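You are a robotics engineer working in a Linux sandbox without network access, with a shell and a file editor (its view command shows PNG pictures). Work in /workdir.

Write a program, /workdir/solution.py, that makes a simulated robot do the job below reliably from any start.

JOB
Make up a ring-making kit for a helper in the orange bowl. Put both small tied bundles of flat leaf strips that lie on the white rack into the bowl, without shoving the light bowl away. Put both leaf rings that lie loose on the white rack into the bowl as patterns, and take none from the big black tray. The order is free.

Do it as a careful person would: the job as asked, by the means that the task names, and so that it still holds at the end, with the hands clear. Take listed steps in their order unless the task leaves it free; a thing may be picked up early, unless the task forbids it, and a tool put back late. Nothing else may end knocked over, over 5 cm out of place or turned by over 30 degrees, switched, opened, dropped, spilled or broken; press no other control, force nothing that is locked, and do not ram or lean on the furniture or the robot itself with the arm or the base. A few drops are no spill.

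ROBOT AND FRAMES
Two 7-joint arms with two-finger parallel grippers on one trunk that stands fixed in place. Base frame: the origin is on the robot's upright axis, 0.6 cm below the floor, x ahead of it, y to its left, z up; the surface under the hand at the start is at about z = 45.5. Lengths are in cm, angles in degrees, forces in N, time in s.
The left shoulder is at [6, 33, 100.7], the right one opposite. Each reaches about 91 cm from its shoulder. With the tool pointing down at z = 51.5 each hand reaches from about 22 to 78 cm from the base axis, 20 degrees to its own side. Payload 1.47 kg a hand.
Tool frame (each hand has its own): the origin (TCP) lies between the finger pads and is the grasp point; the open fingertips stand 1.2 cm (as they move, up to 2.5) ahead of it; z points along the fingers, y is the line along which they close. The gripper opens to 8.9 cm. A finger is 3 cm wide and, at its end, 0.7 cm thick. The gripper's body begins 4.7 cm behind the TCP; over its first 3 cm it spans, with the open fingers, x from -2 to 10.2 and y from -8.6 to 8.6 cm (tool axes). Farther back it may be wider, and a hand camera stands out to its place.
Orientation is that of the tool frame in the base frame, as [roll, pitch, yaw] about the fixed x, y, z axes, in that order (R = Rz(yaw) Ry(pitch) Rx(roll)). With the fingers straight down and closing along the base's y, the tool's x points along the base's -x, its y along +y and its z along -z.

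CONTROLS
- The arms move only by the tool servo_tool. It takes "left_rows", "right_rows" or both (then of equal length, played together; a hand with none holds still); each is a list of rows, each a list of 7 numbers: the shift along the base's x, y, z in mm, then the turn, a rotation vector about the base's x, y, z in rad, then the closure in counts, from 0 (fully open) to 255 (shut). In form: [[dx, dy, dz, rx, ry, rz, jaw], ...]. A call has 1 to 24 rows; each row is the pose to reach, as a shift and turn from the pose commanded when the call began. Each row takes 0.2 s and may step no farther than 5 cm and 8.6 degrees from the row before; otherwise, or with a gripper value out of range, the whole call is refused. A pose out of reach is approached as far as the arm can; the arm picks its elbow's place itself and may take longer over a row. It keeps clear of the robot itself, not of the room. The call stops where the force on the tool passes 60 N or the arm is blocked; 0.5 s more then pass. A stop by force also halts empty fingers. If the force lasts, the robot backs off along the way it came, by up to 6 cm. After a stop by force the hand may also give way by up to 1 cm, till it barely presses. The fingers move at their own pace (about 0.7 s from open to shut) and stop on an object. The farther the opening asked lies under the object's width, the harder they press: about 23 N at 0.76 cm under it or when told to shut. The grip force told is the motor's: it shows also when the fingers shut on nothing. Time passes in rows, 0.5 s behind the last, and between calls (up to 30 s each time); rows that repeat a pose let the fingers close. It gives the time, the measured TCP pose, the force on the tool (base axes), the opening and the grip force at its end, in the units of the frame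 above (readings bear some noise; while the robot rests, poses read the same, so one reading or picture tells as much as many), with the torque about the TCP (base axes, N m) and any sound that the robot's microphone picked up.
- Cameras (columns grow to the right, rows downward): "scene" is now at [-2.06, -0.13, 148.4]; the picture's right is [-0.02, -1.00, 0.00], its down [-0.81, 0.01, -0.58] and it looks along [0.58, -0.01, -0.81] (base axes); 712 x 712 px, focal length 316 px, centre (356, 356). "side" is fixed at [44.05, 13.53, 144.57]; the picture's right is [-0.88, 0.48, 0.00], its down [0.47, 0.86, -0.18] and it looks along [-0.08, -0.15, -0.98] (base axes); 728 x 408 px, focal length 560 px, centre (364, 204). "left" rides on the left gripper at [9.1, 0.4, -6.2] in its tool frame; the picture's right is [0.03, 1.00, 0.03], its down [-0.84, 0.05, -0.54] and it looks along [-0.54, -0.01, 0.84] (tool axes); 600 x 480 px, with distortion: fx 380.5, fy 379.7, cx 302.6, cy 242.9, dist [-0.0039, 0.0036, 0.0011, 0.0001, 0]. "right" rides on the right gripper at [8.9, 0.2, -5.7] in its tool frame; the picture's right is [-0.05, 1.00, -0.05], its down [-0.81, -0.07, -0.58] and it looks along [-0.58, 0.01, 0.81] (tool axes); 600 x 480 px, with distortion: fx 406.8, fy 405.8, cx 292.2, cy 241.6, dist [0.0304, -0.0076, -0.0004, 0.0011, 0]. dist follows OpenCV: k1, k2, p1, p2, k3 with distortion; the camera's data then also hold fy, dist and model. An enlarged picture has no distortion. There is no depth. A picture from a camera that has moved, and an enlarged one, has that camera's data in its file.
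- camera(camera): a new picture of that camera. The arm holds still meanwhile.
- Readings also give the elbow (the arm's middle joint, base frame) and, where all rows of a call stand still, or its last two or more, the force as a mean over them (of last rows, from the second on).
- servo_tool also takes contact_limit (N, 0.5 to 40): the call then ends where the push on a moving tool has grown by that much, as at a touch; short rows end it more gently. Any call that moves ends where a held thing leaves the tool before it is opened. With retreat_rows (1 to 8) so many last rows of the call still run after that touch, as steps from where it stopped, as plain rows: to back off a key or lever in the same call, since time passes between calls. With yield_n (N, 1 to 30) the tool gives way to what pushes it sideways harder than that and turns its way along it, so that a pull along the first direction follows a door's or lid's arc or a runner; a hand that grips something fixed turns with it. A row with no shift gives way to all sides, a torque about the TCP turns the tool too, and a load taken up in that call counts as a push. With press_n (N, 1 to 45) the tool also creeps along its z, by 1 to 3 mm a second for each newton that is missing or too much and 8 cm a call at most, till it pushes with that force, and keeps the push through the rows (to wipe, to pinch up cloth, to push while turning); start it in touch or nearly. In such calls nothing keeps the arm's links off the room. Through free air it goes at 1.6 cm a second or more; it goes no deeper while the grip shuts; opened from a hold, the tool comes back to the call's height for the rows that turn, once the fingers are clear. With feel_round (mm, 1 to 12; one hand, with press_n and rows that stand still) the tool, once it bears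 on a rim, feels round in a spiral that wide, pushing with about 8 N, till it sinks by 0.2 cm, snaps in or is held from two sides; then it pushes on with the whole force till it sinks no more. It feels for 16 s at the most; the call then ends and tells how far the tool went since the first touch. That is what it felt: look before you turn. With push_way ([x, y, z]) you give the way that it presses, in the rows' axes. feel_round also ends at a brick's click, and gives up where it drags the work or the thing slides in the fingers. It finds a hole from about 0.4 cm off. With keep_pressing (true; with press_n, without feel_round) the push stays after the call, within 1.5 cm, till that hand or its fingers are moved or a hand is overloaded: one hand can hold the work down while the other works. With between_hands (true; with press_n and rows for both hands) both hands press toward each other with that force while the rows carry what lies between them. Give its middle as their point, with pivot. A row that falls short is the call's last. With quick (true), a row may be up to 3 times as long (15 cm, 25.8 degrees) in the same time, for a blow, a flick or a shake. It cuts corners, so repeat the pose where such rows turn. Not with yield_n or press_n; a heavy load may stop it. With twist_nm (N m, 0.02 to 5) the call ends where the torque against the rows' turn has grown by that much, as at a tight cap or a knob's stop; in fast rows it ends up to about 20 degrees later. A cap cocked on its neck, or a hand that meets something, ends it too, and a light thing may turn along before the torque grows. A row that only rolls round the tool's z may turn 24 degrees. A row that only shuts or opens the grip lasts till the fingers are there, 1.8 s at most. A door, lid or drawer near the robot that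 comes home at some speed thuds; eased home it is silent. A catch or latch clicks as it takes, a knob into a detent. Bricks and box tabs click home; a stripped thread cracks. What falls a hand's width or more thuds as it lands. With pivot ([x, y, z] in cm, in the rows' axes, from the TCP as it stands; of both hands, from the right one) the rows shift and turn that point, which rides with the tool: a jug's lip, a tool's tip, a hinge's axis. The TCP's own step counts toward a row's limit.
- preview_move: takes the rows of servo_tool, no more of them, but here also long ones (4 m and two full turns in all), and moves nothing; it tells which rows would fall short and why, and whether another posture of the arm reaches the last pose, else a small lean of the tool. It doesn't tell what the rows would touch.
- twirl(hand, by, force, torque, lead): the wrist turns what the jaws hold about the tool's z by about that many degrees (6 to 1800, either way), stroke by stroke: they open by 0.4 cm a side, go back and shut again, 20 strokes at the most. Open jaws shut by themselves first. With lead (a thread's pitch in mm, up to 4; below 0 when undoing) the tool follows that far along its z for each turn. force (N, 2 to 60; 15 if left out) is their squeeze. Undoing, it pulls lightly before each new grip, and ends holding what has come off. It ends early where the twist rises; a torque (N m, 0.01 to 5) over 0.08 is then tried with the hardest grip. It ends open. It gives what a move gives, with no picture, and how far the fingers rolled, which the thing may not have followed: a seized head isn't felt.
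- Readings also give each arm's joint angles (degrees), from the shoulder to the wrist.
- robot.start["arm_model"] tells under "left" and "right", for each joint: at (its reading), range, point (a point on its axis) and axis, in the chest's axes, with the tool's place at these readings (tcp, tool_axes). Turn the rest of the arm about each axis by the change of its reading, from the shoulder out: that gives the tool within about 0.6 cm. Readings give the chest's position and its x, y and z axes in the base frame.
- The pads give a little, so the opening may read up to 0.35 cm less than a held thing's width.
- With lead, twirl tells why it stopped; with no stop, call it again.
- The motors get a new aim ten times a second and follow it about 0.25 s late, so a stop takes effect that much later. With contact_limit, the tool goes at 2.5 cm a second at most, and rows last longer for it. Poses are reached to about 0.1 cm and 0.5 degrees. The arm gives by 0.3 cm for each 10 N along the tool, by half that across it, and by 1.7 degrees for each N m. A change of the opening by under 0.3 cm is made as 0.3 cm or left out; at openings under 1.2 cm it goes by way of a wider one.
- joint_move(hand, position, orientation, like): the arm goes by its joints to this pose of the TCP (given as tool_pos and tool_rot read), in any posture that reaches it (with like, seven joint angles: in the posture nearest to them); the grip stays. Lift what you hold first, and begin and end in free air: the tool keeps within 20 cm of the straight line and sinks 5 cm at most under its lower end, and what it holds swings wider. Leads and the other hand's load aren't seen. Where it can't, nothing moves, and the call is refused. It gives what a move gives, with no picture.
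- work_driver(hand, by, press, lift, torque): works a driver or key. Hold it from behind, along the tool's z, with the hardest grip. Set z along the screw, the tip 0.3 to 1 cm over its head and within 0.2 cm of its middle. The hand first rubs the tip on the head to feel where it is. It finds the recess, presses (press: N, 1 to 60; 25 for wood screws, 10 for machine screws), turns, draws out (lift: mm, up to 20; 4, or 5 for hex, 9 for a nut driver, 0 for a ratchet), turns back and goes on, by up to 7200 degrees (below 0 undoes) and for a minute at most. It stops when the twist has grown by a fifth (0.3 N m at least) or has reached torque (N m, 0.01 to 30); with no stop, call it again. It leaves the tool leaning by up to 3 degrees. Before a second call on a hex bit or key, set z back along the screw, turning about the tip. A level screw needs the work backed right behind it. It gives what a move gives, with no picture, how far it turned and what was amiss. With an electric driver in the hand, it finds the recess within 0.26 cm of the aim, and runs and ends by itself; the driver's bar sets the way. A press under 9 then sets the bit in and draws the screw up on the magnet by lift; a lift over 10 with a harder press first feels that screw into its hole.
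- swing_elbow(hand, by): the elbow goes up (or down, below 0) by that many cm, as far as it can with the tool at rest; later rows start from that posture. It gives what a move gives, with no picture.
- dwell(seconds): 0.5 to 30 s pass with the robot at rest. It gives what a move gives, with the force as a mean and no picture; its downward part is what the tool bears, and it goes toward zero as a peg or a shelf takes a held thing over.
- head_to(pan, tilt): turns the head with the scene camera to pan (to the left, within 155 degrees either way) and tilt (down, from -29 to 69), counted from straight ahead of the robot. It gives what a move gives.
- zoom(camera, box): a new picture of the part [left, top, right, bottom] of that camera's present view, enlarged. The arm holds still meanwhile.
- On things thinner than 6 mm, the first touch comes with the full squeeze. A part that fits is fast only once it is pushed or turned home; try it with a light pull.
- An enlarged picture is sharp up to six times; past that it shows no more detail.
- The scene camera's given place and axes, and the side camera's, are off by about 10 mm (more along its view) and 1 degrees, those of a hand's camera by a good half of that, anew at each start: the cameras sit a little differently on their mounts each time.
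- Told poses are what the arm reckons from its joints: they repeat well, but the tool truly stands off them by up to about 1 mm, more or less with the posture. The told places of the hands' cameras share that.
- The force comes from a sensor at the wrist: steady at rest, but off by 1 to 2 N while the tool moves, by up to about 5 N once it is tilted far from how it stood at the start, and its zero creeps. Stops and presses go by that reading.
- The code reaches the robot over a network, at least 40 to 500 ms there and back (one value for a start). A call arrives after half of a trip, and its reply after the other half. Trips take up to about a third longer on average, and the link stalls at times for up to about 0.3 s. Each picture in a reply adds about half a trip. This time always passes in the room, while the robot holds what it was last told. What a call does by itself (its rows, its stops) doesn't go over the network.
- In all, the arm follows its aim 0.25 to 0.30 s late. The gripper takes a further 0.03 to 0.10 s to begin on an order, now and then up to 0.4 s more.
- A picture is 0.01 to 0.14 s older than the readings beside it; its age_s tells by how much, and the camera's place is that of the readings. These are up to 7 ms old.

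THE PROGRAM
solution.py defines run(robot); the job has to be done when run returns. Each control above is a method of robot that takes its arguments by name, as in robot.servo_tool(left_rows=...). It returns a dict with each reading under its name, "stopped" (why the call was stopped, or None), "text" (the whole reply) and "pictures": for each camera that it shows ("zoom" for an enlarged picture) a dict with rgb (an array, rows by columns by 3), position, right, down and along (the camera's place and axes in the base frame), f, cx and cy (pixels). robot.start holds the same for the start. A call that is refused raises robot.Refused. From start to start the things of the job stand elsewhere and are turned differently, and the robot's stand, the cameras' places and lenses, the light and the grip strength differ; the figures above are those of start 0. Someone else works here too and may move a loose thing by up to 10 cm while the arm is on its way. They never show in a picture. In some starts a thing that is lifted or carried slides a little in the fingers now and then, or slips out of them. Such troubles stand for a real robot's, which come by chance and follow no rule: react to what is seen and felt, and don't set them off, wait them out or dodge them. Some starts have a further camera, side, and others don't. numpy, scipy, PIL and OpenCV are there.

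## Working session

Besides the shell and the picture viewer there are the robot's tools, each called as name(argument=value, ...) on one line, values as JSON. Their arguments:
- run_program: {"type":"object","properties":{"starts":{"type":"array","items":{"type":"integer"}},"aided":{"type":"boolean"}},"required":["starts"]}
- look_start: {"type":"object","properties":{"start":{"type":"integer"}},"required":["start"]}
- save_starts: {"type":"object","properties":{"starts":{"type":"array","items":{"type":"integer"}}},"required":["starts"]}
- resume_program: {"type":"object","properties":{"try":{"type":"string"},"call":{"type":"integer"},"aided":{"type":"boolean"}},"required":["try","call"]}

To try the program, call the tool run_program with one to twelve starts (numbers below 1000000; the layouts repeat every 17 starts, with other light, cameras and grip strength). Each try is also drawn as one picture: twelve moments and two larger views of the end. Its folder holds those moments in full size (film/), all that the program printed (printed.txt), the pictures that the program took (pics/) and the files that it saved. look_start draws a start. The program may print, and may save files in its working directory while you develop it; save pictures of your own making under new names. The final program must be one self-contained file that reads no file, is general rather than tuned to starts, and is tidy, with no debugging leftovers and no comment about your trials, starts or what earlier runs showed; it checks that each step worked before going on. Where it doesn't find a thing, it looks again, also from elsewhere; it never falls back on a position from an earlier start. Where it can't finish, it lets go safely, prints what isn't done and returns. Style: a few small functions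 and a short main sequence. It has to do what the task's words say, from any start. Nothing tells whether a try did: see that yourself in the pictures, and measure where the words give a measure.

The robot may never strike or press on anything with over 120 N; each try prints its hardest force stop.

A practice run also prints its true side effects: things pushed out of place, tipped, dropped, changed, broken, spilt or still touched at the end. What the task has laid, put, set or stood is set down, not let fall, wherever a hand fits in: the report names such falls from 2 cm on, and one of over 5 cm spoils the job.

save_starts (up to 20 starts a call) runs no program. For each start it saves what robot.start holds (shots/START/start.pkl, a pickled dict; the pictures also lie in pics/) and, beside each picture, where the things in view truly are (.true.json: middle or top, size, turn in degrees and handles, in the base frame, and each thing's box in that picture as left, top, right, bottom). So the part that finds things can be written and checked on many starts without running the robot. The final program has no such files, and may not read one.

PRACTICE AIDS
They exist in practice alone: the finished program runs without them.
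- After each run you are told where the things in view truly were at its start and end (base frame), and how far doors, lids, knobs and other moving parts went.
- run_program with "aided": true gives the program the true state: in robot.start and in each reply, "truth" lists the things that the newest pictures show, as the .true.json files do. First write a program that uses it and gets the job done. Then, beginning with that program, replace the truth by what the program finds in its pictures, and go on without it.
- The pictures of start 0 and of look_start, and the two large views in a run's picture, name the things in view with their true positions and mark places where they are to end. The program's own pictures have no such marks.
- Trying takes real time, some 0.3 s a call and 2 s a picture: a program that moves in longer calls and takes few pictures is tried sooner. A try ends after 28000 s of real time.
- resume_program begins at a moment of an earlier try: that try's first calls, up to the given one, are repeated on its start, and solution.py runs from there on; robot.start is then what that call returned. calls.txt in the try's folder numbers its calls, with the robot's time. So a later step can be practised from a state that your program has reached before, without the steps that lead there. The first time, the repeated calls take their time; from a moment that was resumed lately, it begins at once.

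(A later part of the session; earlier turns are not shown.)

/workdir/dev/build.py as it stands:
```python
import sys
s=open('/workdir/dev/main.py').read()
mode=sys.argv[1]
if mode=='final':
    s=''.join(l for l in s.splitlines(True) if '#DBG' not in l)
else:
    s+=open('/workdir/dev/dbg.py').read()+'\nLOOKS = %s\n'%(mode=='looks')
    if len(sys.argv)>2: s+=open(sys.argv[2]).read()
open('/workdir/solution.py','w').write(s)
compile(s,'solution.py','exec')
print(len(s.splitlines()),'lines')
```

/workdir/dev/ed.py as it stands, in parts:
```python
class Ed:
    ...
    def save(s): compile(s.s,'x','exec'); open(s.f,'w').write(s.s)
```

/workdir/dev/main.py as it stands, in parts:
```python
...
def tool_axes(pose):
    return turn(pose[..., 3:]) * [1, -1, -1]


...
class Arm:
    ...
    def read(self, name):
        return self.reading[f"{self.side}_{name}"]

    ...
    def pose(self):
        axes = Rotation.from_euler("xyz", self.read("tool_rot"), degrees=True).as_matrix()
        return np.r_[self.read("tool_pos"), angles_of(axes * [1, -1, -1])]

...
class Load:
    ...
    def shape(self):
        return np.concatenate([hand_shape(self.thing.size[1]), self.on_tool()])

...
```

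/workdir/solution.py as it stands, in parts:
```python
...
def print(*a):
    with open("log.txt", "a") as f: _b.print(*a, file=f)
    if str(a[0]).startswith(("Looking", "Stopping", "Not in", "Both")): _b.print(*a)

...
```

run_program(starts=[47,49], aided=true)

```text
start 47: the program ran to its end; ended at 499 s after 281 calls; force stops 0; side effects: none; picture: runs/048_start47/film.png
truly, at the start (base frame, cm): fresh strip bundle middle [30.6, -14.1, 46.0], turned 8.0 degrees; orange bowl middle [34.2, 8.8, 47.9], turned -101.0 degrees; fresh strip bundle middle [38.4, -5.0, 46.0], turned -176.0 degrees; leaf ring middle [49.9, -14.1, 46.4], turned -76.0 degrees; leaf ring middle [63.5, -15.9, 46.4], turned -94.0 degrees; leaf strip middle [62.2, 10.5, 56.6], turned -125.0 degrees; leaf strip middle [65.5, 10.2, 56.9], turned -73.0 degrees; leaf strip middle [67.6, 8.8, 56.2], turned -173.0 degrees; leaf strip middle [69.8, 7.8, 57.1], turned -133.0 degrees; leaf strip middle [69.1, 11.9, 56.8], turned -107.0 degrees; leaf strip middle [70.4, 4.8, 57.4], turned -143.0 degrees; leaf strip middle [69.3, 9.4, 56.4], turned -79.0 degrees; leaf strip middle [66.1, 17.8, 56.8], turned -88.0 degrees; leaf strip middle [72.2, 12.8, 58.1], turned -123.0 degrees; leaf strip middle [58.7, 13.1, 53.8], turned -93.0 degrees; leaf strip middle [66.1, 19.4, 56.6], turned -72.0 degrees
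truly, at the end (base frame, cm): fresh strip bundle middle [33.8, 11.3, 50.6], turned 155.0 degrees; orange bowl middle [34.3, 8.2, 47.9], turned -101.0 degrees; fresh strip bundle middle [32.0, 6.2, 50.5], turned 165.0 degrees; leaf ring middle [31.3, 7.3, 47.0], turned -78.0 degrees; leaf ring middle [32.9, 10.9, 47.0], turned -40.0 degrees; leaf strip middle [62.2, 10.5, 56.6], turned -125.0 degrees; leaf strip middle [58.7, 13.1, 53.8], turned -93.0 degrees; leaf strip middle [65.5, 10.2, 56.9], turned -73.0 degrees; leaf strip middle [67.6, 8.8, 56.2], turned -173.0 degrees; leaf strip middle [69.8, 7.8, 57.1], turned -133.0 degrees; leaf strip middle [66.1, 17.8, 56.8], turned -88.0 degrees; leaf strip middle [69.3, 9.4, 56.4], turned -79.0 degrees; leaf strip middle [70.4, 4.8, 57.4], turned -143.0 degrees; leaf strip middle [69.1, 11.9, 56.8], turned -107.0 degrees; leaf strip middle [53.2, -2.2, 44.8], turned -2.0 degrees; big strip bundle middle [60.7, 14.7, 49.3], turned -91.0 degrees
Looking again: the bundle or the bowl is no longer where it was
Looking again: a bundle does not show in the bowl where it was laid
Both rings and both bundles are in the bowl.

start 49: the program ran to its end; ended at 396 s after 234 calls; force stops 0; side effects: none; picture: runs/048_start49/film.png
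truly, at the start (base frame, cm): fresh strip bundle middle [36.8, -14.4, 46.1], turned -16.0 degrees; orange bowl middle [40.3, 7.0, 47.9], turned -80.0 degrees; fresh strip bundle middle [37.0, -6.4, 46.1], turned 1.0 degrees; leaf ring middle [52.9, -15.5, 46.6], turned -93.0 degrees; leaf ring middle [67.3, -18.3, 46.6], turned -96.0 degrees; leaf ring middle [39.9, -35.2, 53.6], turned -1.0 degrees; leaf ring middle [45.6, -30.4, 52.2], turned 166.0 degrees; leaf ring middle [37.4, -42.2, 54.5], turned -167.0 degrees; leaf ring middle [45.2, -42.4, 52.6], turned 163.0 degrees; leaf ring middle [40.5, -30.3, 51.2], turned 59.0 degrees; leaf strip middle [66.8, 8.0, 56.4], turned -127.0 degrees; leaf ring middle [49.0, -33.5, 50.4], turned 35.0 degrees; leaf ring middle [43.3, -32.9, 50.1], turned 16.0 degrees; leaf ring middle [53.0, -43.4, 53.0], turned -13.0 degrees; leaf strip middle [70.2, 7.7, 56.8], turned -75.0 degrees; leaf strip middle [71.1, 14.9, 56.6], turned -90.0 degrees
truly, at the end (base frame, cm): fresh strip bundle middle [39.8, 9.6, 50.8], turned -11.0 degrees; orange bowl middle [40.3, 6.9, 47.9], turned -80.0 degrees; fresh strip bundle middle [38.4, 4.4, 50.6], turned -6.0 degrees; leaf ring middle [37.5, 6.2, 47.2], turned -89.0 degrees; leaf ring middle [39.8, 9.5, 47.2], turned -32.0 degrees; leaf strip middle [66.8, 8.0, 56.4], turned -127.0 degrees; leaf strip middle [63.6, 10.8, 53.7], turned -95.0 degrees; leaf strip middle [70.2, 7.7, 56.8], turned -75.0 degrees; leaf strip middle [72.3, 6.2, 56.0], turned -175.0 degrees; leaf strip middle [74.4, 5.2, 56.8], turned -135.0 degrees; leaf strip middle [74.8, 2.0, 57.1], turned -145.0 degrees; leaf strip middle [71.1, 14.9, 56.6], turned -90.0 degrees; leaf strip middle [74.0, 6.7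, 56.2], turned -81.0 degrees; leaf strip middle [73.8, 9.1, 56.6], turned -109.0 degrees; leaf strip middle [57.5, -4.3, 45.0], turned -5.0 degrees; big strip bundle middle [65.5, 12.2, 49.3], turned -93.0 degrees
Looking again: a bundle does not show in the bowl where it was laid
Both rings and both bundles are in the bowl.
```

```bash
cd /workdir; cp dev/main.py dev/main_v8.py; python3 dev/build.py final; cp solution.py dev/final_v2.py; grep -n -i "dbg\|truth\|TEST\b\|open(" solution.py; python3 -c "import solution; print('ok')"
```

```text
1170 lines
ok
```

run_program(starts=[112,113,114,115,116,117])

```text
start 112: the program ran to its end; ended at 522 s after 331 calls; force stops 0; side effects: none; picture: runs/049_start112/film.png
truly, at the start (base frame, cm): fresh strip bundle middle [60.8, 37.1, 45.3], turned 67.0 degrees; orange bowl middle [38.9, 35.6, 47.1], turned -2.0 degrees; fresh strip bundle middle [52.0, 35.4, 45.3], turned 74.0 degrees; leaf ring middle [61.2, 50.7, 45.8], turned 2.0 degrees; leaf ring middle [63.0, 64.3, 45.8], turned -2.0 degrees; leaf strip middle [37.8, 62.0, 55.2], turned -32.0 degrees; leaf strip middle [35.4, 58.7, 52.6], turned -1.0 degrees; leaf strip middle [37.8, 65.3, 55.5], turned 19.0 degrees; leaf strip middle [39.1, 67.4, 54.8], turned -81.0 degrees; leaf strip middle [43.0, 70.1, 55.8], turned -51.0 degrees; leaf strip middle [39.9, 69.5, 55.6], turned -41.0 degrees; leaf strip middle [26.8, 59.7, 52.4], turned 7.0 degrees; big strip bundle middle [33.9, 60.4, 48.4], turned 1.0 degrees; leaf strip middle [50.0, 54.8, 44.8], turned 96.0 degrees; leaf strip middle [51.7, 52.7, 44.5], turned 98.0 degrees; leaf strip middle [50.3, 53.9, 44.2], turned 90.0 degrees
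truly, at the end (base frame, cm): fresh strip bundle middle [36.1, 34.4, 49.8], turned 86.0 degrees; orange bowl middle [38.9, 35.6, 47.1], turned -2.0 degrees; fresh strip bundle middle [41.4, 34.4, 49.6], turned 100.0 degrees; leaf ring middle [36.7, 34.0, 46.4], turned 109.0 degrees; leaf ring middle [40.4, 33.2, 46.4], turned -113.0 degrees; leaf strip middle [37.8, 62.0, 55.2], turned -32.0 degrees; leaf strip middle [35.4, 58.7, 52.6], turned -1.0 degrees; leaf strip middle [37.8, 65.3, 55.5], turned 19.0 degrees; leaf strip middle [26.8, 59.7, 52.4], turned 7.0 degrees; leaf strip middle [36.2, 68.6, 55.3], turned -15.0 degrees; big strip bundle middle [33.9, 60.4, 48.4], turned 1.0 degrees; leaf strip middle [39.9, 69.5, 55.6], turned -41.0 degrees; leaf strip middle [43.0, 70.1, 55.8], turned -51.0 degrees; leaf strip middle [27.0, 67.5, 55.1], turned 61.0 degrees; cabbage seedling middle [25.9, 46.5, 50.7], turned -2.0 degrees; leaf strip middle [30.2, 71.1, 56.7], turned -32.0 degrees
Looking again: stopped in row 3 (left hand): the held thing left the tool; the commanded pose is now the measured one
Looking again: the bundle or the bowl is no longer where it was
Looking again: the bundle has shifted in the fingers
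Both rings and both bundles are in the bowl.

start 113: the program ran to its end; ended at 689 s after 413 calls; force stops 0; side effects: stray ring on the floor; picture: runs/049_start113/film.png
truly, at the start (base frame, cm): fresh strip bundle middle [35.5, -7.1, 44.2], turned -6.0 degrees; orange bowl middle [37.8, 17.6, 45.9], turned -90.0 degrees; fresh strip bundle middle [43.7, 1.4, 44.2], turned -15.0 degrees; leaf ring middle [51.8, -8.1, 44.6], turned -82.0 degrees; leaf ring middle [64.8, -7.6, 44.7], turned -95.0 degrees; leaf strip middle [63.7, 17.9, 53.8], turned -125.0 degrees; leaf strip middle [60.6, 20.6, 51.2], turned -93.0 degrees; leaf strip middle [67.2, 17.9, 54.2], turned -74.0 degrees; leaf strip middle [67.8, 24.3, 54.0], turned -89.0 degrees; leaf strip middle [67.8, 25.8, 53.8], turned -72.0 degrees; leaf strip middle [64.9, 30.3, 53.5], turned -91.0 degrees; leaf strip middle [68.3, 27.5, 54.2], turned -116.0 degrees; leaf strip middle [62.1, 28.8, 51.1], turned -86.0 degrees; leaf strip middle [69.2, 16.5, 53.4], turned -174.0 degrees; leaf strip middle [70.5, 19.2, 53.9], turned -108.0 degrees; leaf ring middle [51.5, -32.5, 51.0], turned -11.0 degrees
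truly, at the end (base frame, cm): fresh strip bundle middle [36.4, 19.9, 48.7], turned 7.0 degrees; orange bowl middle [37.8, 17.6, 45.9], turned -90.0 degrees; fresh strip bundle middle [36.0, 15.4, 48.1], turned -1.0 degrees; leaf ring middle [25.1, 20.5, 1.2], turned 124.0 degrees; leaf ring middle [36.5, 19.8, 45.6], turned -50.0 degrees; leaf ring middle [64.1, -27.7, 51.4], turned 79.0 degrees; leaf ring middle [51.5, -32.5, 51.0], turned -11.0 degrees; leaf ring middle [52.0, -24.1, 48.5], turned -162.0 degrees; leaf ring middle [55.8, -29.5, 48.8], turned -128.0 degrees; leaf ring middle [50.7, -28.4, 48.7], turned 116.0 degrees; leaf ring middle [63.0, -25.4, 48.3], turned -125.0 degrees; leaf ring middle [51.5, -18.1, 47.9], turned 84.0 degrees; leaf ring middle [47.3, -23.0, 48.5], turned 37.0 degrees; leaf ring middle [44.0, -20.0, 50.1], turned 168.0 degrees; leaf ring middle [62.7, -30.0, 48.7], turned 73.0 degrees; leaf ring middle [65.9, -22.8, 48.7], turned 49.0 degrees
Looking again: stopped in row 9 (right hand): the held thing left the tool; the commanded pose is now the measured one
Looking again: no further ring shows on the rack
Looking again: no further ring shows on the rack
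Looking again: no further ring shows on the rack
Looking again: no further ring shows on the rack
Looking again: no further ring shows on the rack
Looking again: no further ring shows on the rack
Stopping: no further ring shows on the rack
Not in the bowl: ring.

start 114: the program ran to its end; ended at 424 s after 288 calls; force stops 0; side effects: none; picture: runs/049_start114/film.png
truly, at the start (base frame, cm): fresh strip bundle middle [38.5, -10.1, 45.7], turned 6.0 degrees; orange bowl middle [37.9, 13.0, 47.5], turned -91.0 degrees; fresh strip bundle middle [38.7, -0.2, 45.7], turned -12.0 degrees; leaf ring middle [52.6, -12.7, 46.1], turned -100.0 degrees; leaf ring middle [67.8, -11.0, 46.2], turned -91.0 degrees; leaf strip middle [64.9, 14.8, 55.7], turned -121.0 degrees; leaf strip middle [68.5, 21.7, 55.9], turned -85.0 degrees; leaf strip middle [68.3, 14.9, 56.0], turned -70.0 degrees; leaf strip middle [68.7, 25.0, 56.2], turned -112.0 degrees; leaf strip middle [68.3, 23.3, 55.7], turned -68.0 degrees; leaf strip middle [65.1, 27.5, 55.4], turned -87.0 degrees; leaf strip middle [74.1, 22.8, 57.2], turned -121.0 degrees; leaf strip middle [71.6, 16.6, 55.8], turned -104.0 degrees; leaf strip middle [74.7, 17.8, 57.1], turned -120.0 degrees; leaf strip middle [70.3, 25.9, 55.5], turned -28.0 degrees; leaf strip middle [70.5, 13.7, 55.3], turned -170.0 degrees
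truly, at the end (base frame, cm): fresh strip bundle middle [35.8, 14.7, 50.5], turned 72.0 degrees; orange bowl middle [37.9, 13.0, 47.5], turned -90.0 degrees; fresh strip bundle middle [38.9, 10.0, 49.8], turned -118.0 degrees; leaf ring middle [35.2, 13.0, 46.8], turned -149.0 degrees; leaf ring middle [37.7, 15.9, 46.8], turned -54.0 degrees; leaf strip middle [64.9, 14.8, 55.7], turned -121.0 degrees; leaf strip middle [61.5, 17.2, 53.0], turned -89.0 degrees; leaf strip middle [68.3, 14.9, 56.0], turned -70.0 degrees; leaf strip middle [70.5, 13.7, 55.3], turned -170.0 degrees; leaf strip middle [68.5, 21.7, 55.9], turned -85.0 degrees; leaf strip middle [62.3, 25.9, 52.9], turned -82.0 degrees; big strip bundle middle [63.2, 18.8, 48.8], turned -87.0 degrees; leaf strip middle [71.6, 16.6, 55.8], turned -104.0 degrees; leaf strip middle [72.7, 12.9, 56.1], turned -130.0 degrees; leaf strip middle [68.3, 23.3, 55.7], turned -68.0 degrees; leaf strip middle [72.1, 14.3, 55.5], turned -75.0 degrees
Looking again: stopped in row 5 (right hand): the held thing left the tool; the commanded pose is now the measured one
Looking again: stopped in row 3 (right hand): the held thing left the tool; the commanded pose is now the measured one
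Both rings and both bundles are in the bowl.

start 115: the program ran to its end; ended at 356 s after 232 calls; force stops 0; side effects: none; picture: runs/049_start115/film.png
truly, at the start (base frame, cm): fresh strip bundle middle [30.6, -14.1, 46.0], turned 8.0 degrees; orange bowl middle [34.2, 8.8, 47.9], turned -101.0 degrees; fresh strip bundle middle [38.4, -5.0, 46.0], turned -176.0 degrees; leaf ring middle [49.9, -14.1, 46.4], turned -76.0 degrees; leaf ring middle [63.5, -15.9, 46.4], turned -94.0 degrees; leaf ring middle [50.2, -41.8, 52.9], turned -11.0 degrees; leaf strip middle [62.2, 10.5, 56.6], turned -125.0 degrees; leaf strip middle [65.5, 10.2, 56.9], turned -73.0 degrees; leaf ring middle [42.2, -41.2, 52.4], turned 165.0 degrees; leaf ring middle [36.5, -34.0, 53.5], turned 1.0 degrees; leaf ring middle [42.2, -29.0, 52.0], turned 169.0 degrees; leaf strip middle [69.8, 7.8, 57.1], turned -133.0 degrees; leaf strip middle [67.6, 8.8, 56.2], turned -173.0 degrees; leaf strip middle [70.4, 4.8, 57.4], turned -143.0 degrees; leaf strip middle [69.1, 11.9, 56.8], turned -107.0 degrees; leaf ring middle [49.3, -37.6, 50.5], turned 117.0 degrees
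truly, at the end (base frame, cm): fresh strip bundle middle [32.5, 11.3, 51.1], turned 2.0 degrees; orange bowl middle [34.2, 8.8, 47.9], turned -101.0 degrees; fresh strip bundle middle [33.2, 5.9, 50.6], turned -168.0 degrees; leaf ring middle [35.1, 11.9, 47.1], turned -42.0 degrees; leaf ring middle [31.9, 7.5, 47.0], turned 6.0 degrees; leaf strip middle [62.2, 10.5, 56.6], turned -125.0 degrees; leaf strip middle [58.7, 13.1, 53.8], turned -93.0 degrees; leaf strip middle [65.5, 10.2, 56.9], turned -73.0 degrees; leaf strip middle [67.6, 8.8, 56.2], turned -173.0 degrees; leaf strip middle [66.1, 17.8, 56.8], turned -88.0 degrees; leaf strip middle [69.8, 7.8, 57.1], turned -133.0 degrees; leaf strip middle [69.3, 9.4, 56.4], turned -79.0 degrees; leaf strip middle [60.2, 22.4, 53.9], turned -85.0 degrees; leaf strip middle [69.1, 11.9, 56.8], turned -107.0 degrees; big strip bundle middle [60.7, 14.7, 49.3], turned -91.0 degrees; leaf strip middle [70.4, 4.8, 57.4], turned -143.0 degrees
Looking again: the bundle has shifted in the fingers
Both rings and both bundles are in the bowl.

start 116: the program ran to its end; ended at 293 s after 164 calls; force stops 0; side effects: none; picture: runs/049_start116/film.png
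truly, at the start (base frame, cm): fresh strip bundle middle [36.3, -7.5, 46.5], turned -11.0 degrees; orange bowl middle [35.6, 14.5, 48.3], turned -79.0 degrees; fresh strip bundle middle [36.0, 0.0, 46.5], turned 0.0 degrees; leaf ring middle [51.5, -5.4, 46.9], turned -105.0 degrees; leaf ring middle [66.8, -5.8, 47.1], turned -87.0 degrees; leaf ring middle [42.0, -26.9, 54.1], turned 7.0 degrees; leaf ring middle [47.1, -21.2, 52.7], turned 175.0 degrees; leaf ring middle [41.9, -21.9, 51.7], turned 68.0 degrees; leaf ring middle [45.1, -24.1, 50.6], turned 24.0 degrees; leaf ring middle [43.3, -18.5, 49.7], turned -116.0 degrees; leaf ring middle [40.6, -34.3, 55.0], turned -159.0 degrees; leaf ring middle [34.9, -24.2, 51.1], turned -149.0 degrees; leaf ring middle [39.8, -25.8, 50.4], turned 33.0 degrees; leaf ring middle [29.6, -28.2, 54.8], turned -138.0 degrees; leaf ring middle [36.9, -19.4, 49.6], turned 117.0 degrees; leaf ring middle [39.3, -29.7, 51.7], turned -144.0 degrees
truly, at the end (base frame, cm): fresh strip bundle middle [33.5, 16.5, 51.6], turned -110.0 degrees; orange bowl middle [35.6, 14.5, 48.3], turned -78.0 degrees; fresh strip bundle middle [36.8, 11.8, 50.7], turned -116.0 degrees; leaf ring middle [33.3, 13.3, 47.7], turned -117.0 degrees; leaf ring middle [34.6, 17.2, 47.9], turned -51.0 degrees; leaf strip middle [62.4, 20.4, 56.6], turned -117.0 degrees; leaf strip middle [58.8, 22.7, 53.9], turned -86.0 degrees; leaf strip middle [65.9, 20.7, 57.0], turned -66.0 degrees; leaf strip middle [68.2, 19.6, 56.2], turned -166.0 degrees; leaf strip middle [55.9, 7.1, 46.0], turned 10.0 degrees; leaf strip middle [53.9, 5.2, 45.7], turned 13.0 degrees; leaf strip middle [55.0, 6.7, 45.4], turned 4.0 degrees; leaf strip middle [70.5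, 18.9, 57.0], turned -127.0 degrees; leaf strip middle [65.7, 27.6, 56.8], turned -82.0 degrees; leaf strip middle [69.8, 20.4, 56.4], turned -72.0 degrees; leaf strip middle [69.2, 22.7, 56.8], turned -100.0 degrees
Both rings and both bundles are in the bowl.

start 117: the program ran to its end; ended at 268 s after 171 calls; force stops 0; side effects: none; picture: runs/049_start117/film.png
truly, at the start (base frame, cm): fresh strip bundle middle [36.8, -14.4, 46.1], turned -16.0 degrees; orange bowl middle [40.3, 7.0, 47.9], turned -80.0 degrees; fresh strip bundle middle [37.0, -6.4, 46.1], turned 1.0 degrees; leaf ring middle [53.0, -15.5, 46.6], turned -93.0 degrees; leaf ring middle [67.3, -18.3, 46.6], turned -96.0 degrees; leaf ring middle [39.9, -35.2, 53.6], turned -1.0 degrees; leaf ring middle [45.2, -42.4, 52.6], turned 163.0 degrees; leaf ring middle [37.4, -42.2, 54.5], turned -167.0 degrees; leaf ring middle [45.6, -30.4, 52.2], turned 166.0 degrees; leaf ring middle [53.0, -43.4, 53.0], turned -13.0 degrees; leaf ring middle [49.0, -33.5, 50.4], turned 35.0 degrees; leaf ring middle [52.3, -39.2, 50.7], turned 115.0 degrees; leaf ring middle [43.3, -32.9, 50.1], turned 16.0 degrees; leaf ring middle [40.5, -30.3, 51.2], turned 59.0 degrees; leaf ring middle [41.6, -38.7, 50.2], turned 3.0 degrees; leaf ring middle [53.7, -34.7, 50.5], turned -163.0 degrees
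truly, at the end (base frame, cm): fresh strip bundle middle [44.8, 7.3, 52.0], turned 18.0 degrees; orange bowl middle [45.1, 10.8, 47.9], turned -81.0 degrees; fresh strip bundle middle [42.7, 10.4, 50.6], turned -18.0 degrees; leaf ring middle [46.3, 13.5, 47.2], turned 48.0 degrees; leaf ring middle [42.4, 11.9, 47.2], turned -30.0 degrees; leaf strip middle [66.8, 8.0, 56.4], turned -127.0 degrees; leaf strip middle [63.6, 10.8, 53.7], turned -95.0 degrees; leaf strip middle [70.2, 7.7, 56.8], turned -75.0 degrees; leaf strip middle [72.3, 6.2, 56.0], turned -175.0 degrees; leaf strip middle [71.1, 14.9, 56.6], turned -90.0 degrees; leaf strip middle [73.8, 9.1, 56.6], turned -109.0 degrees; leaf strip middle [74.4, 5.2, 56.8], turned -135.0 degrees; leaf strip middle [74.0, 6.7, 56.2], turned -81.0 degrees; leaf strip middle [71.1, 16.4, 56.4], turned -74.0 degrees; leaf strip middle [74.8, 2.0, 57.1], turned -145.0 degrees; leaf strip middle [65.4, 19.6, 53.6], turned -87.0 degrees
Both rings and both bundles are in the bowl.
```

```bash
cd /workdir; for s in 112 113 114; do echo == $s; awk '{printf "%s:%s:%s ", $1, int($2), substr($4,1,3)}' runs/049_start$s/calls.txt | cut -d' ' -f36-150; echo; ls runs/049_start$s/pics | grep png | head -50 | tr '\n' ' '; echo; done
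```

```text
== 112
36:50:cam 37:70:pre 38:73:ser 39:75:dwe 40:75:cam 41:79:ser 42:80:dwe 43:81:cam 44:83:ser 45:84:dwe 46:85:cam 47:87:ser 48:88:ser 49:89:ser 50:90:ser 51:92:ser 52:93:ser 53:95:dwe 54:95:cam 55:97:ser 56:100:ser 57:102:ser 58:103:ser 59:105:ser 60:106:dwe 61:108:dwe 62:109:dwe 63:110:ser 64:114:ser 65:116:dwe 66:116:cam 67:119:ser 68:120:dwe 69:120:cam 70:122:ser 71:124:dwe 72:124:cam 73:126:ser 74:128:dwe 75:128:cam 76:130:ser 77:131:dwe 78:132:cam 79:134:ser 80:135:dwe 81:136:cam 82:138:ser 83:139:dwe 84:140:cam 85:142:ser 86:143:dwe 87:143:cam 88:146:ser 89:147:dwe 90:148:cam 91:149:ser 92:151:dwe 93:151:cam 94:154:ser 95:155:dwe 96:155:cam 97:161:pre 98:166:ser 99:167:dwe 100:167:cam 101:171:ser 102:173:dwe 103:173:cam 104:175:ser 105:177:dwe 106:177:cam 107:179:ser 108:180:ser 109:182:ser 110:183:ser 111:185:ser 112:187:ser 113:188:dwe 114:188:cam 115:189:pre 116:194:ser 117:196:dwe 118:196:cam 119:197:ser 120:201:ser 121:202:ser 122:204:ser 123:206:ser 124:208:ser 125:210:dwe 126:210:cam 127:212:ser 128:214:dwe 129:214:cam 130:217:pre 131:220:ser 132:221:dwe 133:222:cam 134:225:ser 135:227:dwe 136:227:cam 137:229:ser 138:231:dwe 139:231:cam 140:233:ser 141:235:ser 142:236:ser 143:237:ser 144:239:ser 145:241:dwe 146:241:cam 147:242:pre 148:247:ser 149:248:dwe 150:248:cam

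000_left.png 000_right.png 000_scene.png 000_side.png 004_scene.png 007_left.png 011_left.png 015_left.png 018_left.png 022_left.png 026_left.png 029_left.png 033_left.png 036_left.png 040_left.png 044_left.png 049_left.png 053_left.png 057_left.png 066_left.png 081_left.png 085_left.png 088_left.png 092_left.png 095_left.png 099_left.png 102_left.png 106_left.png 109_left.png 113_left.png 116_left.png 121_left.png 125_left.png 128_left.png 137_left.png 142_left.png 151_left.png 154_left.png 159_left.png 162_left.png 166_left.png 173_left.png 178_left.png 187_left.png 190_left.png 195_left.png 198_left.png 206_left.png 209_left.png 212_left.png 
== 113
36:56:cam 37:76:pre 38:80:ser 39:82:dwe 40:82:cam 41:86:ser 42:88:dwe 43:88:cam 44:90:ser 45:92:dwe 46:92:cam 47:95:ser 48:97:ser 49:98:ser 50:99:ser 51:101:ser 52:103:dwe 53:103:cam 54:105:pre 55:110:ser 56:111:dwe 57:112:cam 58:113:ser 59:117:ser 60:118:ser 61:120:ser 62:122:ser 63:125:ser 64:127:dwe 65:127:cam 66:129:ser 67:131:dwe 68:131:cam 69:134:pre 70:138:ser 71:140:dwe 72:140:cam 73:144:ser 74:146:dwe 75:146:cam 76:149:ser 77:150:dwe 78:151:cam 79:153:ser 80:154:ser 81:156:ser 82:157:ser 83:159:ser 84:161:dwe 85:161:cam 86:162:pre 87:165:ser 88:166:ser 89:168:dwe 90:168:cam 91:170:dwe 92:171:dwe 93:173:dwe 94:174:dwe 95:175:dwe 96:177:dwe 97:178:ser 98:182:ser 99:184:dwe 100:184:cam 101:187:ser 102:188:dwe 103:189:cam 104:190:ser 105:192:dwe 106:192:cam 107:195:ser 108:197:dwe 109:197:cam 110:200:ser 111:201:dwe 112:202:cam 113:204:ser 114:206:dwe 115:206:cam 116:208:ser 117:210:dwe 118:210:cam 119:213:ser 120:215:dwe 121:215:cam 122:218:ser 123:219:dwe 124:220:cam 125:222:ser 126:224:dwe 127:224:cam 128:226:ser 129:227:dwe 130:228:cam 131:231:pre 132:236:ser 133:238:dwe 134:238:cam 135:242:ser 136:244:dwe 137:244:cam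 138:247:ser 139:248:dwe 140:249:cam 141:251:ser 142:253:ser 143:254:ser 144:255:ser 145:258:ser 146:259:dwe 147:260:cam 148:261:pre 149:264:ser 150:265:dwe

000_left.png 000_right.png 000_scene.png 000_side.png 003_scene.png 007_right.png 010_right.png 014_right.png 018_right.png 022_right.png 026_right.png 030_right.png 033_right.png 037_right.png 041_right.png 044_right.png 050_right.png 054_right.png 057_right.png 066_right.png 071_right.png 081_right.png 084_right.png 089_right.png 093_right.png 096_right.png 104_right.png 110_right.png 122_right.png 125_right.png 129_right.png 132_right.png 135_right.png 139_right.png 142_right.png 145_right.png 149_right.png 152_right.png 156_right.png 160_right.png 164_right.png 167_right.png 175_right.png 179_right.png 188_right.png 191_right.png 196_right.png 199_right.png 203_right.png 210_right.png 
== 114
36:45:cam 37:61:pre 38:64:ser 39:66:dwe 40:66:cam 41:69:ser 42:71:dwe 43:71:cam 44:73:ser 45:74:dwe 46:74:cam 47:77:ser 48:78:ser 49:79:ser 50:80:ser 51:82:ser 52:83:dwe 53:84:cam 54:84:pre 55:86:ser 56:87:ser 57:89:dwe 58:89:cam 59:90:dwe 60:91:dwe 61:92:dwe 62:93:dwe 63:94:dwe 64:96:dwe 65:97:ser 66:100:ser 67:102:dwe 68:102:cam 69:104:ser 70:106:dwe 71:106:cam 72:109:ser 73:110:dwe 74:110:cam 75:113:ser 76:114:dwe 77:114:cam 78:116:ser 79:118:dwe 80:118:cam 81:120:ser 82:121:dwe 83:121:cam 84:124:ser 85:125:dwe 86:125:cam 87:127:ser 88:128:dwe 89:129:cam 90:130:ser 91:132:dwe 92:132:cam 93:134:ser 94:136:dwe 95:136:cam 96:137:ser 97:139:dwe 98:139:cam 99:144:pre 100:148:ser 101:149:dwe 102:149:cam 103:152:ser 104:154:dwe 105:154:cam 106:156:ser 107:158:dwe 108:158:cam 109:160:ser 110:161:ser 111:162:ser 112:163:ser 113:164:ser 114:166:ser 115:167:dwe 116:167:cam 117:169:dwe 118:170:dwe 119:172:ser 120:175:ser 121:177:ser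 122:178:ser 123:180:ser 124:181:dwe 125:182:dwe 126:183:dwe 127:185:ser 128:187:ser 129:188:dwe 130:189:cam 131:191:ser 132:192:dwe 133:192:cam 134:195:ser 135:196:dwe 136:196:cam 137:199:ser 138:200:dwe 139:200:cam 140:202:ser 141:203:dwe 142:204:cam 143:206:ser 144:207:dwe 145:207:cam 146:209:ser 147:210:dwe 148:210:cam 149:212:ser 150:213:dwe

000_left.png 000_right.png 000_scene.png 000_side.png 003_scene.png 007_right.png 010_right.png 014_right.png 018_right.png 021_right.png 025_right.png 028_right.png 032_right.png 035_right.png 039_right.png 043_right.png 048_right.png 052_right.png 056_right.png 064_right.png 070_right.png 083_right.png 086_right.png 090_right.png 093_right.png 097_right.png 100_right.png 104_right.png 107_right.png 111_right.png 114_right.png 118_right.png 123_right.png 126_right.png 130_right.png 139_right.png 155_right.png 158_right.png 162_right.png 165_right.png 168_right.png 172_right.png 175_right.png 178_right.png 182_right.png 185_right.png 188_right.png 193_right.png 196_right.png 200_right.png 
```

```bash
cd /workdir; cat > dev/strip.py <<'E'
"""montage of the program's pictures by call number: strip.py out run:call,call ..."""
import sys,glob,numpy as np
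from PIL import Image, ImageDraw
rows=[]
for a in sys.argv[2:]:
    run,calls=a.split(':')
    cams=[int(l.split()[0]) for l in open(f'/workdir/runs/{run}/calls.txt') if 'camera' in l]
    pics=[p for p in sorted(glob.glob(f'/workdir/runs/{run}/pics/*.png')) if not p.split('/')[-1].startswith('000')]
    assert len(cams)==len(pics),(len(cams),len(pics))
    row=[]
    for c in calls.split(','):
        im=Image.open(pics[cams.index(int(c))]).convert('RGB').resize((350,280)); ImageDraw.Draw(im).text((3,3),run[-3:]+' #'+c,fill='red'); row.append(np.array(im))
    rows.append(np.hstack(row))
w=max(r.shape[1] for r in rows)
Image.fromarray(np.vstack([np.pad(r,((0,0),(0,w-r.shape[1]),(0,0))) for r in rows])).save(sys.argv[1])
E
python3 dev/strip.py /tmp/s.png 049_start112:43,46,54,106 049_start113:75,78,85,90 049_start114:43,46,53,58 049_start114:102,105,108,116
```

```text
(no output)
```

View /tmp/s.png

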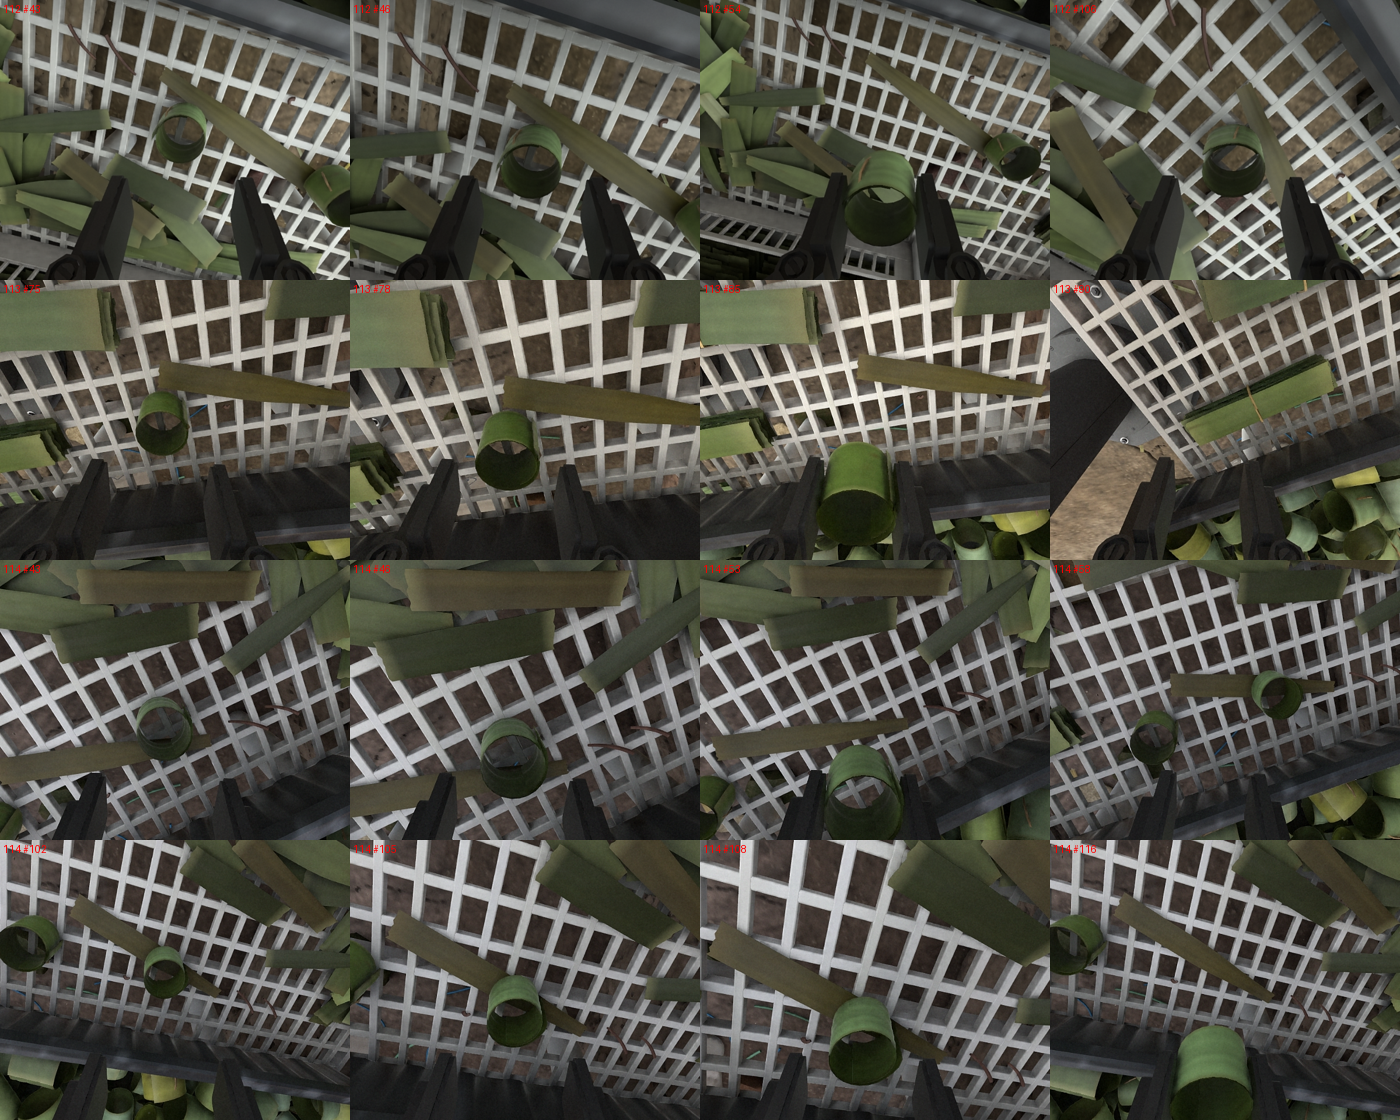

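```bash
cd /workdir; cat > dev/exp_113.py <<'E'


def run(robot):
    arm = Arm(robot, "right")
    _b.print(robot.start["text"][:900])
    _b.print([(t["name"], t["centre"], t["tilt"]) for t in robot.camera(camera="scene")["truth"] if t["name"] == "leaf ring" and t["centre"][1] > -12])
E
python3 dev/build.py dbg dev/exp_113.py
```

```text
1254 lines
```

resume_program(try="049_start113", call=84, aided=true)

```text
start 113: the simulator could not run this start; take another
```

resume_program(try="049_start114", call=52, aided=true)

```text
start 114: the program ran to its end; ended at 84 s after 1 calls; force stops 0; side effects: stray ring is still touched; picture: runs/051_start114/film.png
truly, at the start (base frame, cm): fresh strip bundle middle [38.5, -10.1, 45.7], turned 6.0 degrees; orange bowl middle [37.9, 13.0, 47.5], turned -91.0 degrees; fresh strip bundle middle [38.7, -0.2, 45.7], turned -12.0 degrees; leaf ring middle [52.6, -12.7, 46.1], turned -100.0 degrees; leaf ring middle [67.8, -11.0, 46.2], turned -91.0 degrees; leaf strip middle [64.9, 14.8, 55.7], turned -121.0 degrees; leaf strip middle [68.5, 21.7, 55.9], turned -85.0 degrees; leaf strip middle [68.3, 14.9, 56.0], turned -70.0 degrees; leaf strip middle [68.7, 25.0, 56.2], turned -112.0 degrees; leaf strip middle [68.3, 23.3, 55.7], turned -68.0 degrees; leaf strip middle [65.1, 27.5, 55.4], turned -87.0 degrees; leaf strip middle [74.1, 22.8, 57.2], turned -121.0 degrees; leaf strip middle [71.6, 16.6, 55.8], turned -104.0 degrees; leaf strip middle [74.7, 17.8, 57.1], turned -120.0 degrees; leaf strip middle [70.3, 25.9, 55.5], turned -28.0 degrees; leaf strip middle [70.5, 13.7, 55.3], turned -170.0 degrees
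truly, at the end (base frame, cm): fresh strip bundle middle [38.5, -10.1, 45.7], turned 6.0 degrees; orange bowl middle [37.9, 13.0, 47.5], turned -91.0 degrees; fresh strip bundle middle [38.7, -0.2, 45.7], turned -12.0 degrees; leaf ring middle [52.6, -12.7, 46.1], turned -100.0 degrees; leaf ring middle [66.2, -12.1, 54.8], turned -91.0 degrees; leaf strip middle [63.0, -11.9, 44.5], turned -20.0 degrees; leaf ring middle [66.7, -23.3, 48.5], turned 25.0 degrees; leaf strip middle [68.6, -4.2, 45.0], turned -14.0 degrees; leaf ring middle [72.7, -23.3, 48.8], turned -49.0 degrees; rib offcut middle [74.2, -14.9, 44.5], turned 141.0 degrees; leaf ring middle [61.5, -23.5, 46.5], turned 172.0 degrees; leaf ring middle [70.1, -26.2, 50.3], turned 53.0 degrees; leaf ring middle [55.2, -22.5, 49.4], turned 89.0 degrees; leaf strip middle [72.6, -2.8, 45.9], turned -23.0 degrees; leaf strip middle [64.4, -1.1, 45.1], turned -32.0 degrees; leaf ring middle [69.9, -24.9, 46.5], turned 173.0 degrees
clock: 83.8
left_tool_pos: [42.0, 44.99, 85.0]
left_tool_rot: [179.9, -0.1, -99.9]
left_wrist_force: [-0.2, -0.2, -0.3]
left_mean force: [-0.16, -0.21, -0.38]
left_moment: [0.03, -0.03, 0.0]
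left_opening: 8.87
left_grip_force: 0.1
left_joint angles: [-22.9, -6.3, 4.5, 145.1, 0.9, 41.3, -119.0]
left_elbow: [7.99, 33.41, 130.39]
right_tool_pos: [65.77, -12.64, 56.76]
right_tool_rot: [173.8, -11.5, 62.7]
right_wrist_force: [0.4, 0.3, 0.0]
right_mean force: [0.36, 0.27, -0.11]
right_moment: [-0.05, 0.07, 0.0]
right_opening: 3.69
right_grip_force: 1.0
right_joint angles: [23.0, 67.7, -3.5, 86.9, 25.5, 14.0, -64.2]
right_elbow: [32.9, -21.91, 107.02]
chest position: [-0.01, -0.0, 100.71]
chest axes: [[1.0, 0.0, 0.0], [0.0, 1.0, 0.0], [0.0, 0.0, 1.0]]
head pan, tilt: [5.1, 59.9]
[]
```

```bash
cd /workdir; cat > dev/exp_113.py <<'E'


def run(robot):
    arm = Arm(robot, "right"); arm.asked_opening = arm.read("opening")
    def ring():
        t = robot.camera(camera="right")["truth"]
        u = min((u for u in t if u["name"] == "leaf ring"), key=lambda u: np.linalg.norm(u["centre"] - arm.pose[:3]))
        return ((u["centre"] - arm.pose[:3]) @ tool_axes(arm.pose)).round(1), u["tilt"]
    for k in range(7):
        arm.reading = robot.dwell(seconds=0.5)
        _b.print(arm.reading["clock"], arm.read("opening"), arm.read("grip_force"), *ring())
E
python3 dev/build.py dbg dev/exp_113.py
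```

```text
1259 lines
```

resume_program(try="049_start114", call=52, aided=true)

```text
start 114: the program ran to its end; ended at 93 s after 14 calls; force stops 0; side effects: stray ring is still touched; picture: runs/052_start114/film.png
truly, at the start (base frame, cm): fresh strip bundle middle [38.5, -10.1, 45.7], turned 6.0 degrees; orange bowl middle [37.9, 13.0, 47.5], turned -91.0 degrees; fresh strip bundle middle [38.7, -0.2, 45.7], turned -12.0 degrees; leaf ring middle [52.6, -12.7, 46.1], turned -100.0 degrees; leaf ring middle [67.8, -11.0, 46.2], turned -91.0 degrees; leaf strip middle [64.9, 14.8, 55.7], turned -121.0 degrees; leaf strip middle [68.5, 21.7, 55.9], turned -85.0 degrees; leaf strip middle [68.3, 14.9, 56.0], turned -70.0 degrees; leaf strip middle [68.7, 25.0, 56.2], turned -112.0 degrees; leaf strip middle [68.3, 23.3, 55.7], turned -68.0 degrees; leaf strip middle [65.1, 27.5, 55.4], turned -87.0 degrees; leaf strip middle [74.1, 22.8, 57.2], turned -121.0 degrees; leaf strip middle [71.6, 16.6, 55.8], turned -104.0 degrees; leaf strip middle [74.7, 17.8, 57.1], turned -120.0 degrees; leaf strip middle [70.3, 25.9, 55.5], turned -28.0 degrees; leaf strip middle [70.5, 13.7, 55.3], turned -170.0 degrees
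truly, at the end (base frame, cm): fresh strip bundle middle [38.5, -10.1, 45.7], turned 6.0 degrees; orange bowl middle [37.9, 13.0, 47.5], turned -91.0 degrees; fresh strip bundle middle [38.7, -0.2, 45.7], turned -12.0 degrees; leaf ring middle [52.6, -12.7, 46.1], turned -100.0 degrees; leaf ring middle [66.2, -12.1, 54.8], turned -91.0 degrees; leaf strip middle [63.0, -11.9, 44.5], turned -20.0 degrees; leaf ring middle [66.7, -23.3, 48.5], turned 25.0 degrees; leaf strip middle [68.6, -4.2, 45.0], turned -14.0 degrees; leaf ring middle [72.7, -23.3, 48.8], turned -49.0 degrees; rib offcut middle [74.2, -14.9, 44.5], turned 141.0 degrees; leaf ring middle [61.5, -23.5, 46.5], turned 172.0 degrees; leaf ring middle [70.1, -26.2, 50.3], turned 53.0 degrees; leaf ring middle [55.2, -22.5, 49.4], turned 89.0 degrees; leaf strip middle [72.6, -2.8, 45.9], turned -23.0 degrees; leaf strip middle [64.4, -1.1, 45.1], turned -32.0 degrees; leaf ring middle [69.9, -24.9, 46.5], turned 173.0 degrees
85.0 3.69 1.2 [ 0.3 -0.1  2.1] 4
86.3 3.69 1.2 [ 0.3 -0.1  2.1] 4
87.7 3.69 1.2 [ 0.3 -0.1  2.1] 4
89.0 3.69 1.5 [ 0.3 -0.1  2.1] 4
90.4 3.69 1.3 [ 0.3 -0.1  2.1] 4
91.7 3.69 1.1 [ 0.3 -0.1  2.1] 4
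93.1 3.69 0.9 [ 0.3 -0.1  2.1] 4
```

```bash
cd /workdir; cat > dev/exp_113.py <<'E'


def run(robot):
    arm = Arm(robot, "right"); arm.asked_opening = arm.read("opening")
    _b.print(*[l for l in robot.start["text"].split("\n") if not l.startswith(("left", "chest", "head"))], sep="\n")
    t = robot.camera(camera="right")["truth"]
    _b.print(min((u for u in t if u["name"] == "leaf ring"), key=lambda u: np.linalg.norm(u["centre"] - arm.pose[:3])))
E
python3 dev/build.py dbg dev/exp_113.py
```

```text
1255 lines
```

resume_program(try="049_start114", call=55, aided=true)

```text
start 114: the program ran to its end; ended at 88 s after 1 calls; force stops 0; side effects: stray ring was dropped, not set down; leaf ring was let fall 8 cm into its place; picture: runs/053_start114/film.png
truly, at the start (base frame, cm): fresh strip bundle middle [38.5, -10.1, 45.7], turned 6.0 degrees; orange bowl middle [37.9, 13.0, 47.5], turned -91.0 degrees; fresh strip bundle middle [38.7, -0.2, 45.7], turned -12.0 degrees; leaf ring middle [52.6, -12.7, 46.1], turned -100.0 degrees; leaf ring middle [67.8, -11.0, 46.2], turned -91.0 degrees; leaf strip middle [64.9, 14.8, 55.7], turned -121.0 degrees; leaf strip middle [68.5, 21.7, 55.9], turned -85.0 degrees; leaf strip middle [68.3, 14.9, 56.0], turned -70.0 degrees; leaf strip middle [68.7, 25.0, 56.2], turned -112.0 degrees; leaf strip middle [68.3, 23.3, 55.7], turned -68.0 degrees; leaf strip middle [65.1, 27.5, 55.4], turned -87.0 degrees; leaf strip middle [74.1, 22.8, 57.2], turned -121.0 degrees; leaf strip middle [71.6, 16.6, 55.8], turned -104.0 degrees; leaf strip middle [74.7, 17.8, 57.1], turned -120.0 degrees; leaf strip middle [70.3, 25.9, 55.5], turned -28.0 degrees; leaf strip middle [70.5, 13.7, 55.3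], turned -170.0 degrees
truly, at the end (base frame, cm): fresh strip bundle middle [38.5, -10.1, 45.7], turned 6.0 degrees; orange bowl middle [37.9, 13.0, 47.5], turned -91.0 degrees; fresh strip bundle middle [38.7, -0.2, 45.7], turned -12.0 degrees; leaf ring middle [52.6, -12.7, 46.1], turned -100.0 degrees; leaf ring middle [48.6, -15.0, 46.1], turned 102.0 degrees; leaf ring middle [37.9, -22.7, 48.7], turned 114.0 degrees; leaf ring middle [44.2, -22.2, 48.8], turned -119.0 degrees; leaf ring middle [34.2, -22.7, 48.2], turned 55.0 degrees; leaf ring middle [42.6, -25.4, 50.8], turned 65.0 degrees; leaf ring middle [47.7, -25.0, 51.7], turned 172.0 degrees; leaf ring middle [40.8, -25.2, 46.5], turned 0.0 degrees; leaf ring middle [35.7, -27.3, 50.2], turned -152.0 degrees; leaf ring middle [48.8, -22.9, 48.5], turned -137.0 degrees; leaf ring middle [36.6, -25.9, 46.6], turned -101.0 degrees; leaf ring middle [29.3, -24.2, 48.7], turned -177.0 degrees; leaf ring middle [45.6, -27.8, 49.7], turned 21.0 degrees
clock: 87.5
right_tool_pos: [38.87, -12.67, 56.75]
right_tool_rot: [173.6, -11.5, 83.5]
right_wrist_force: [0.1, 0.4, -0.2]
right_moment: [-0.04, 0.04, -0.01]
right_opening: 3.6
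right_grip_force: 0.0
right_joint angles: [10.6, 55.0, 20.1, 139.8, 21.3, -25.9, -82.2]
right_elbow: [32.0, -26.29, 113.5]
right joints allow a turn about the tool's z of: [340.0, -230.0]
stopped in row 11 (right hand): the held thing left the tool; the commanded pose is now the measured one
{'name': 'leaf ring', 'centre': [37.9, -22.7, 48.7], 'size': [4.6, 3.7, 3.6], 'yaw': 114.0, 'tilt': 44, 'foot_top_z': [45.6, 51.9]}
```

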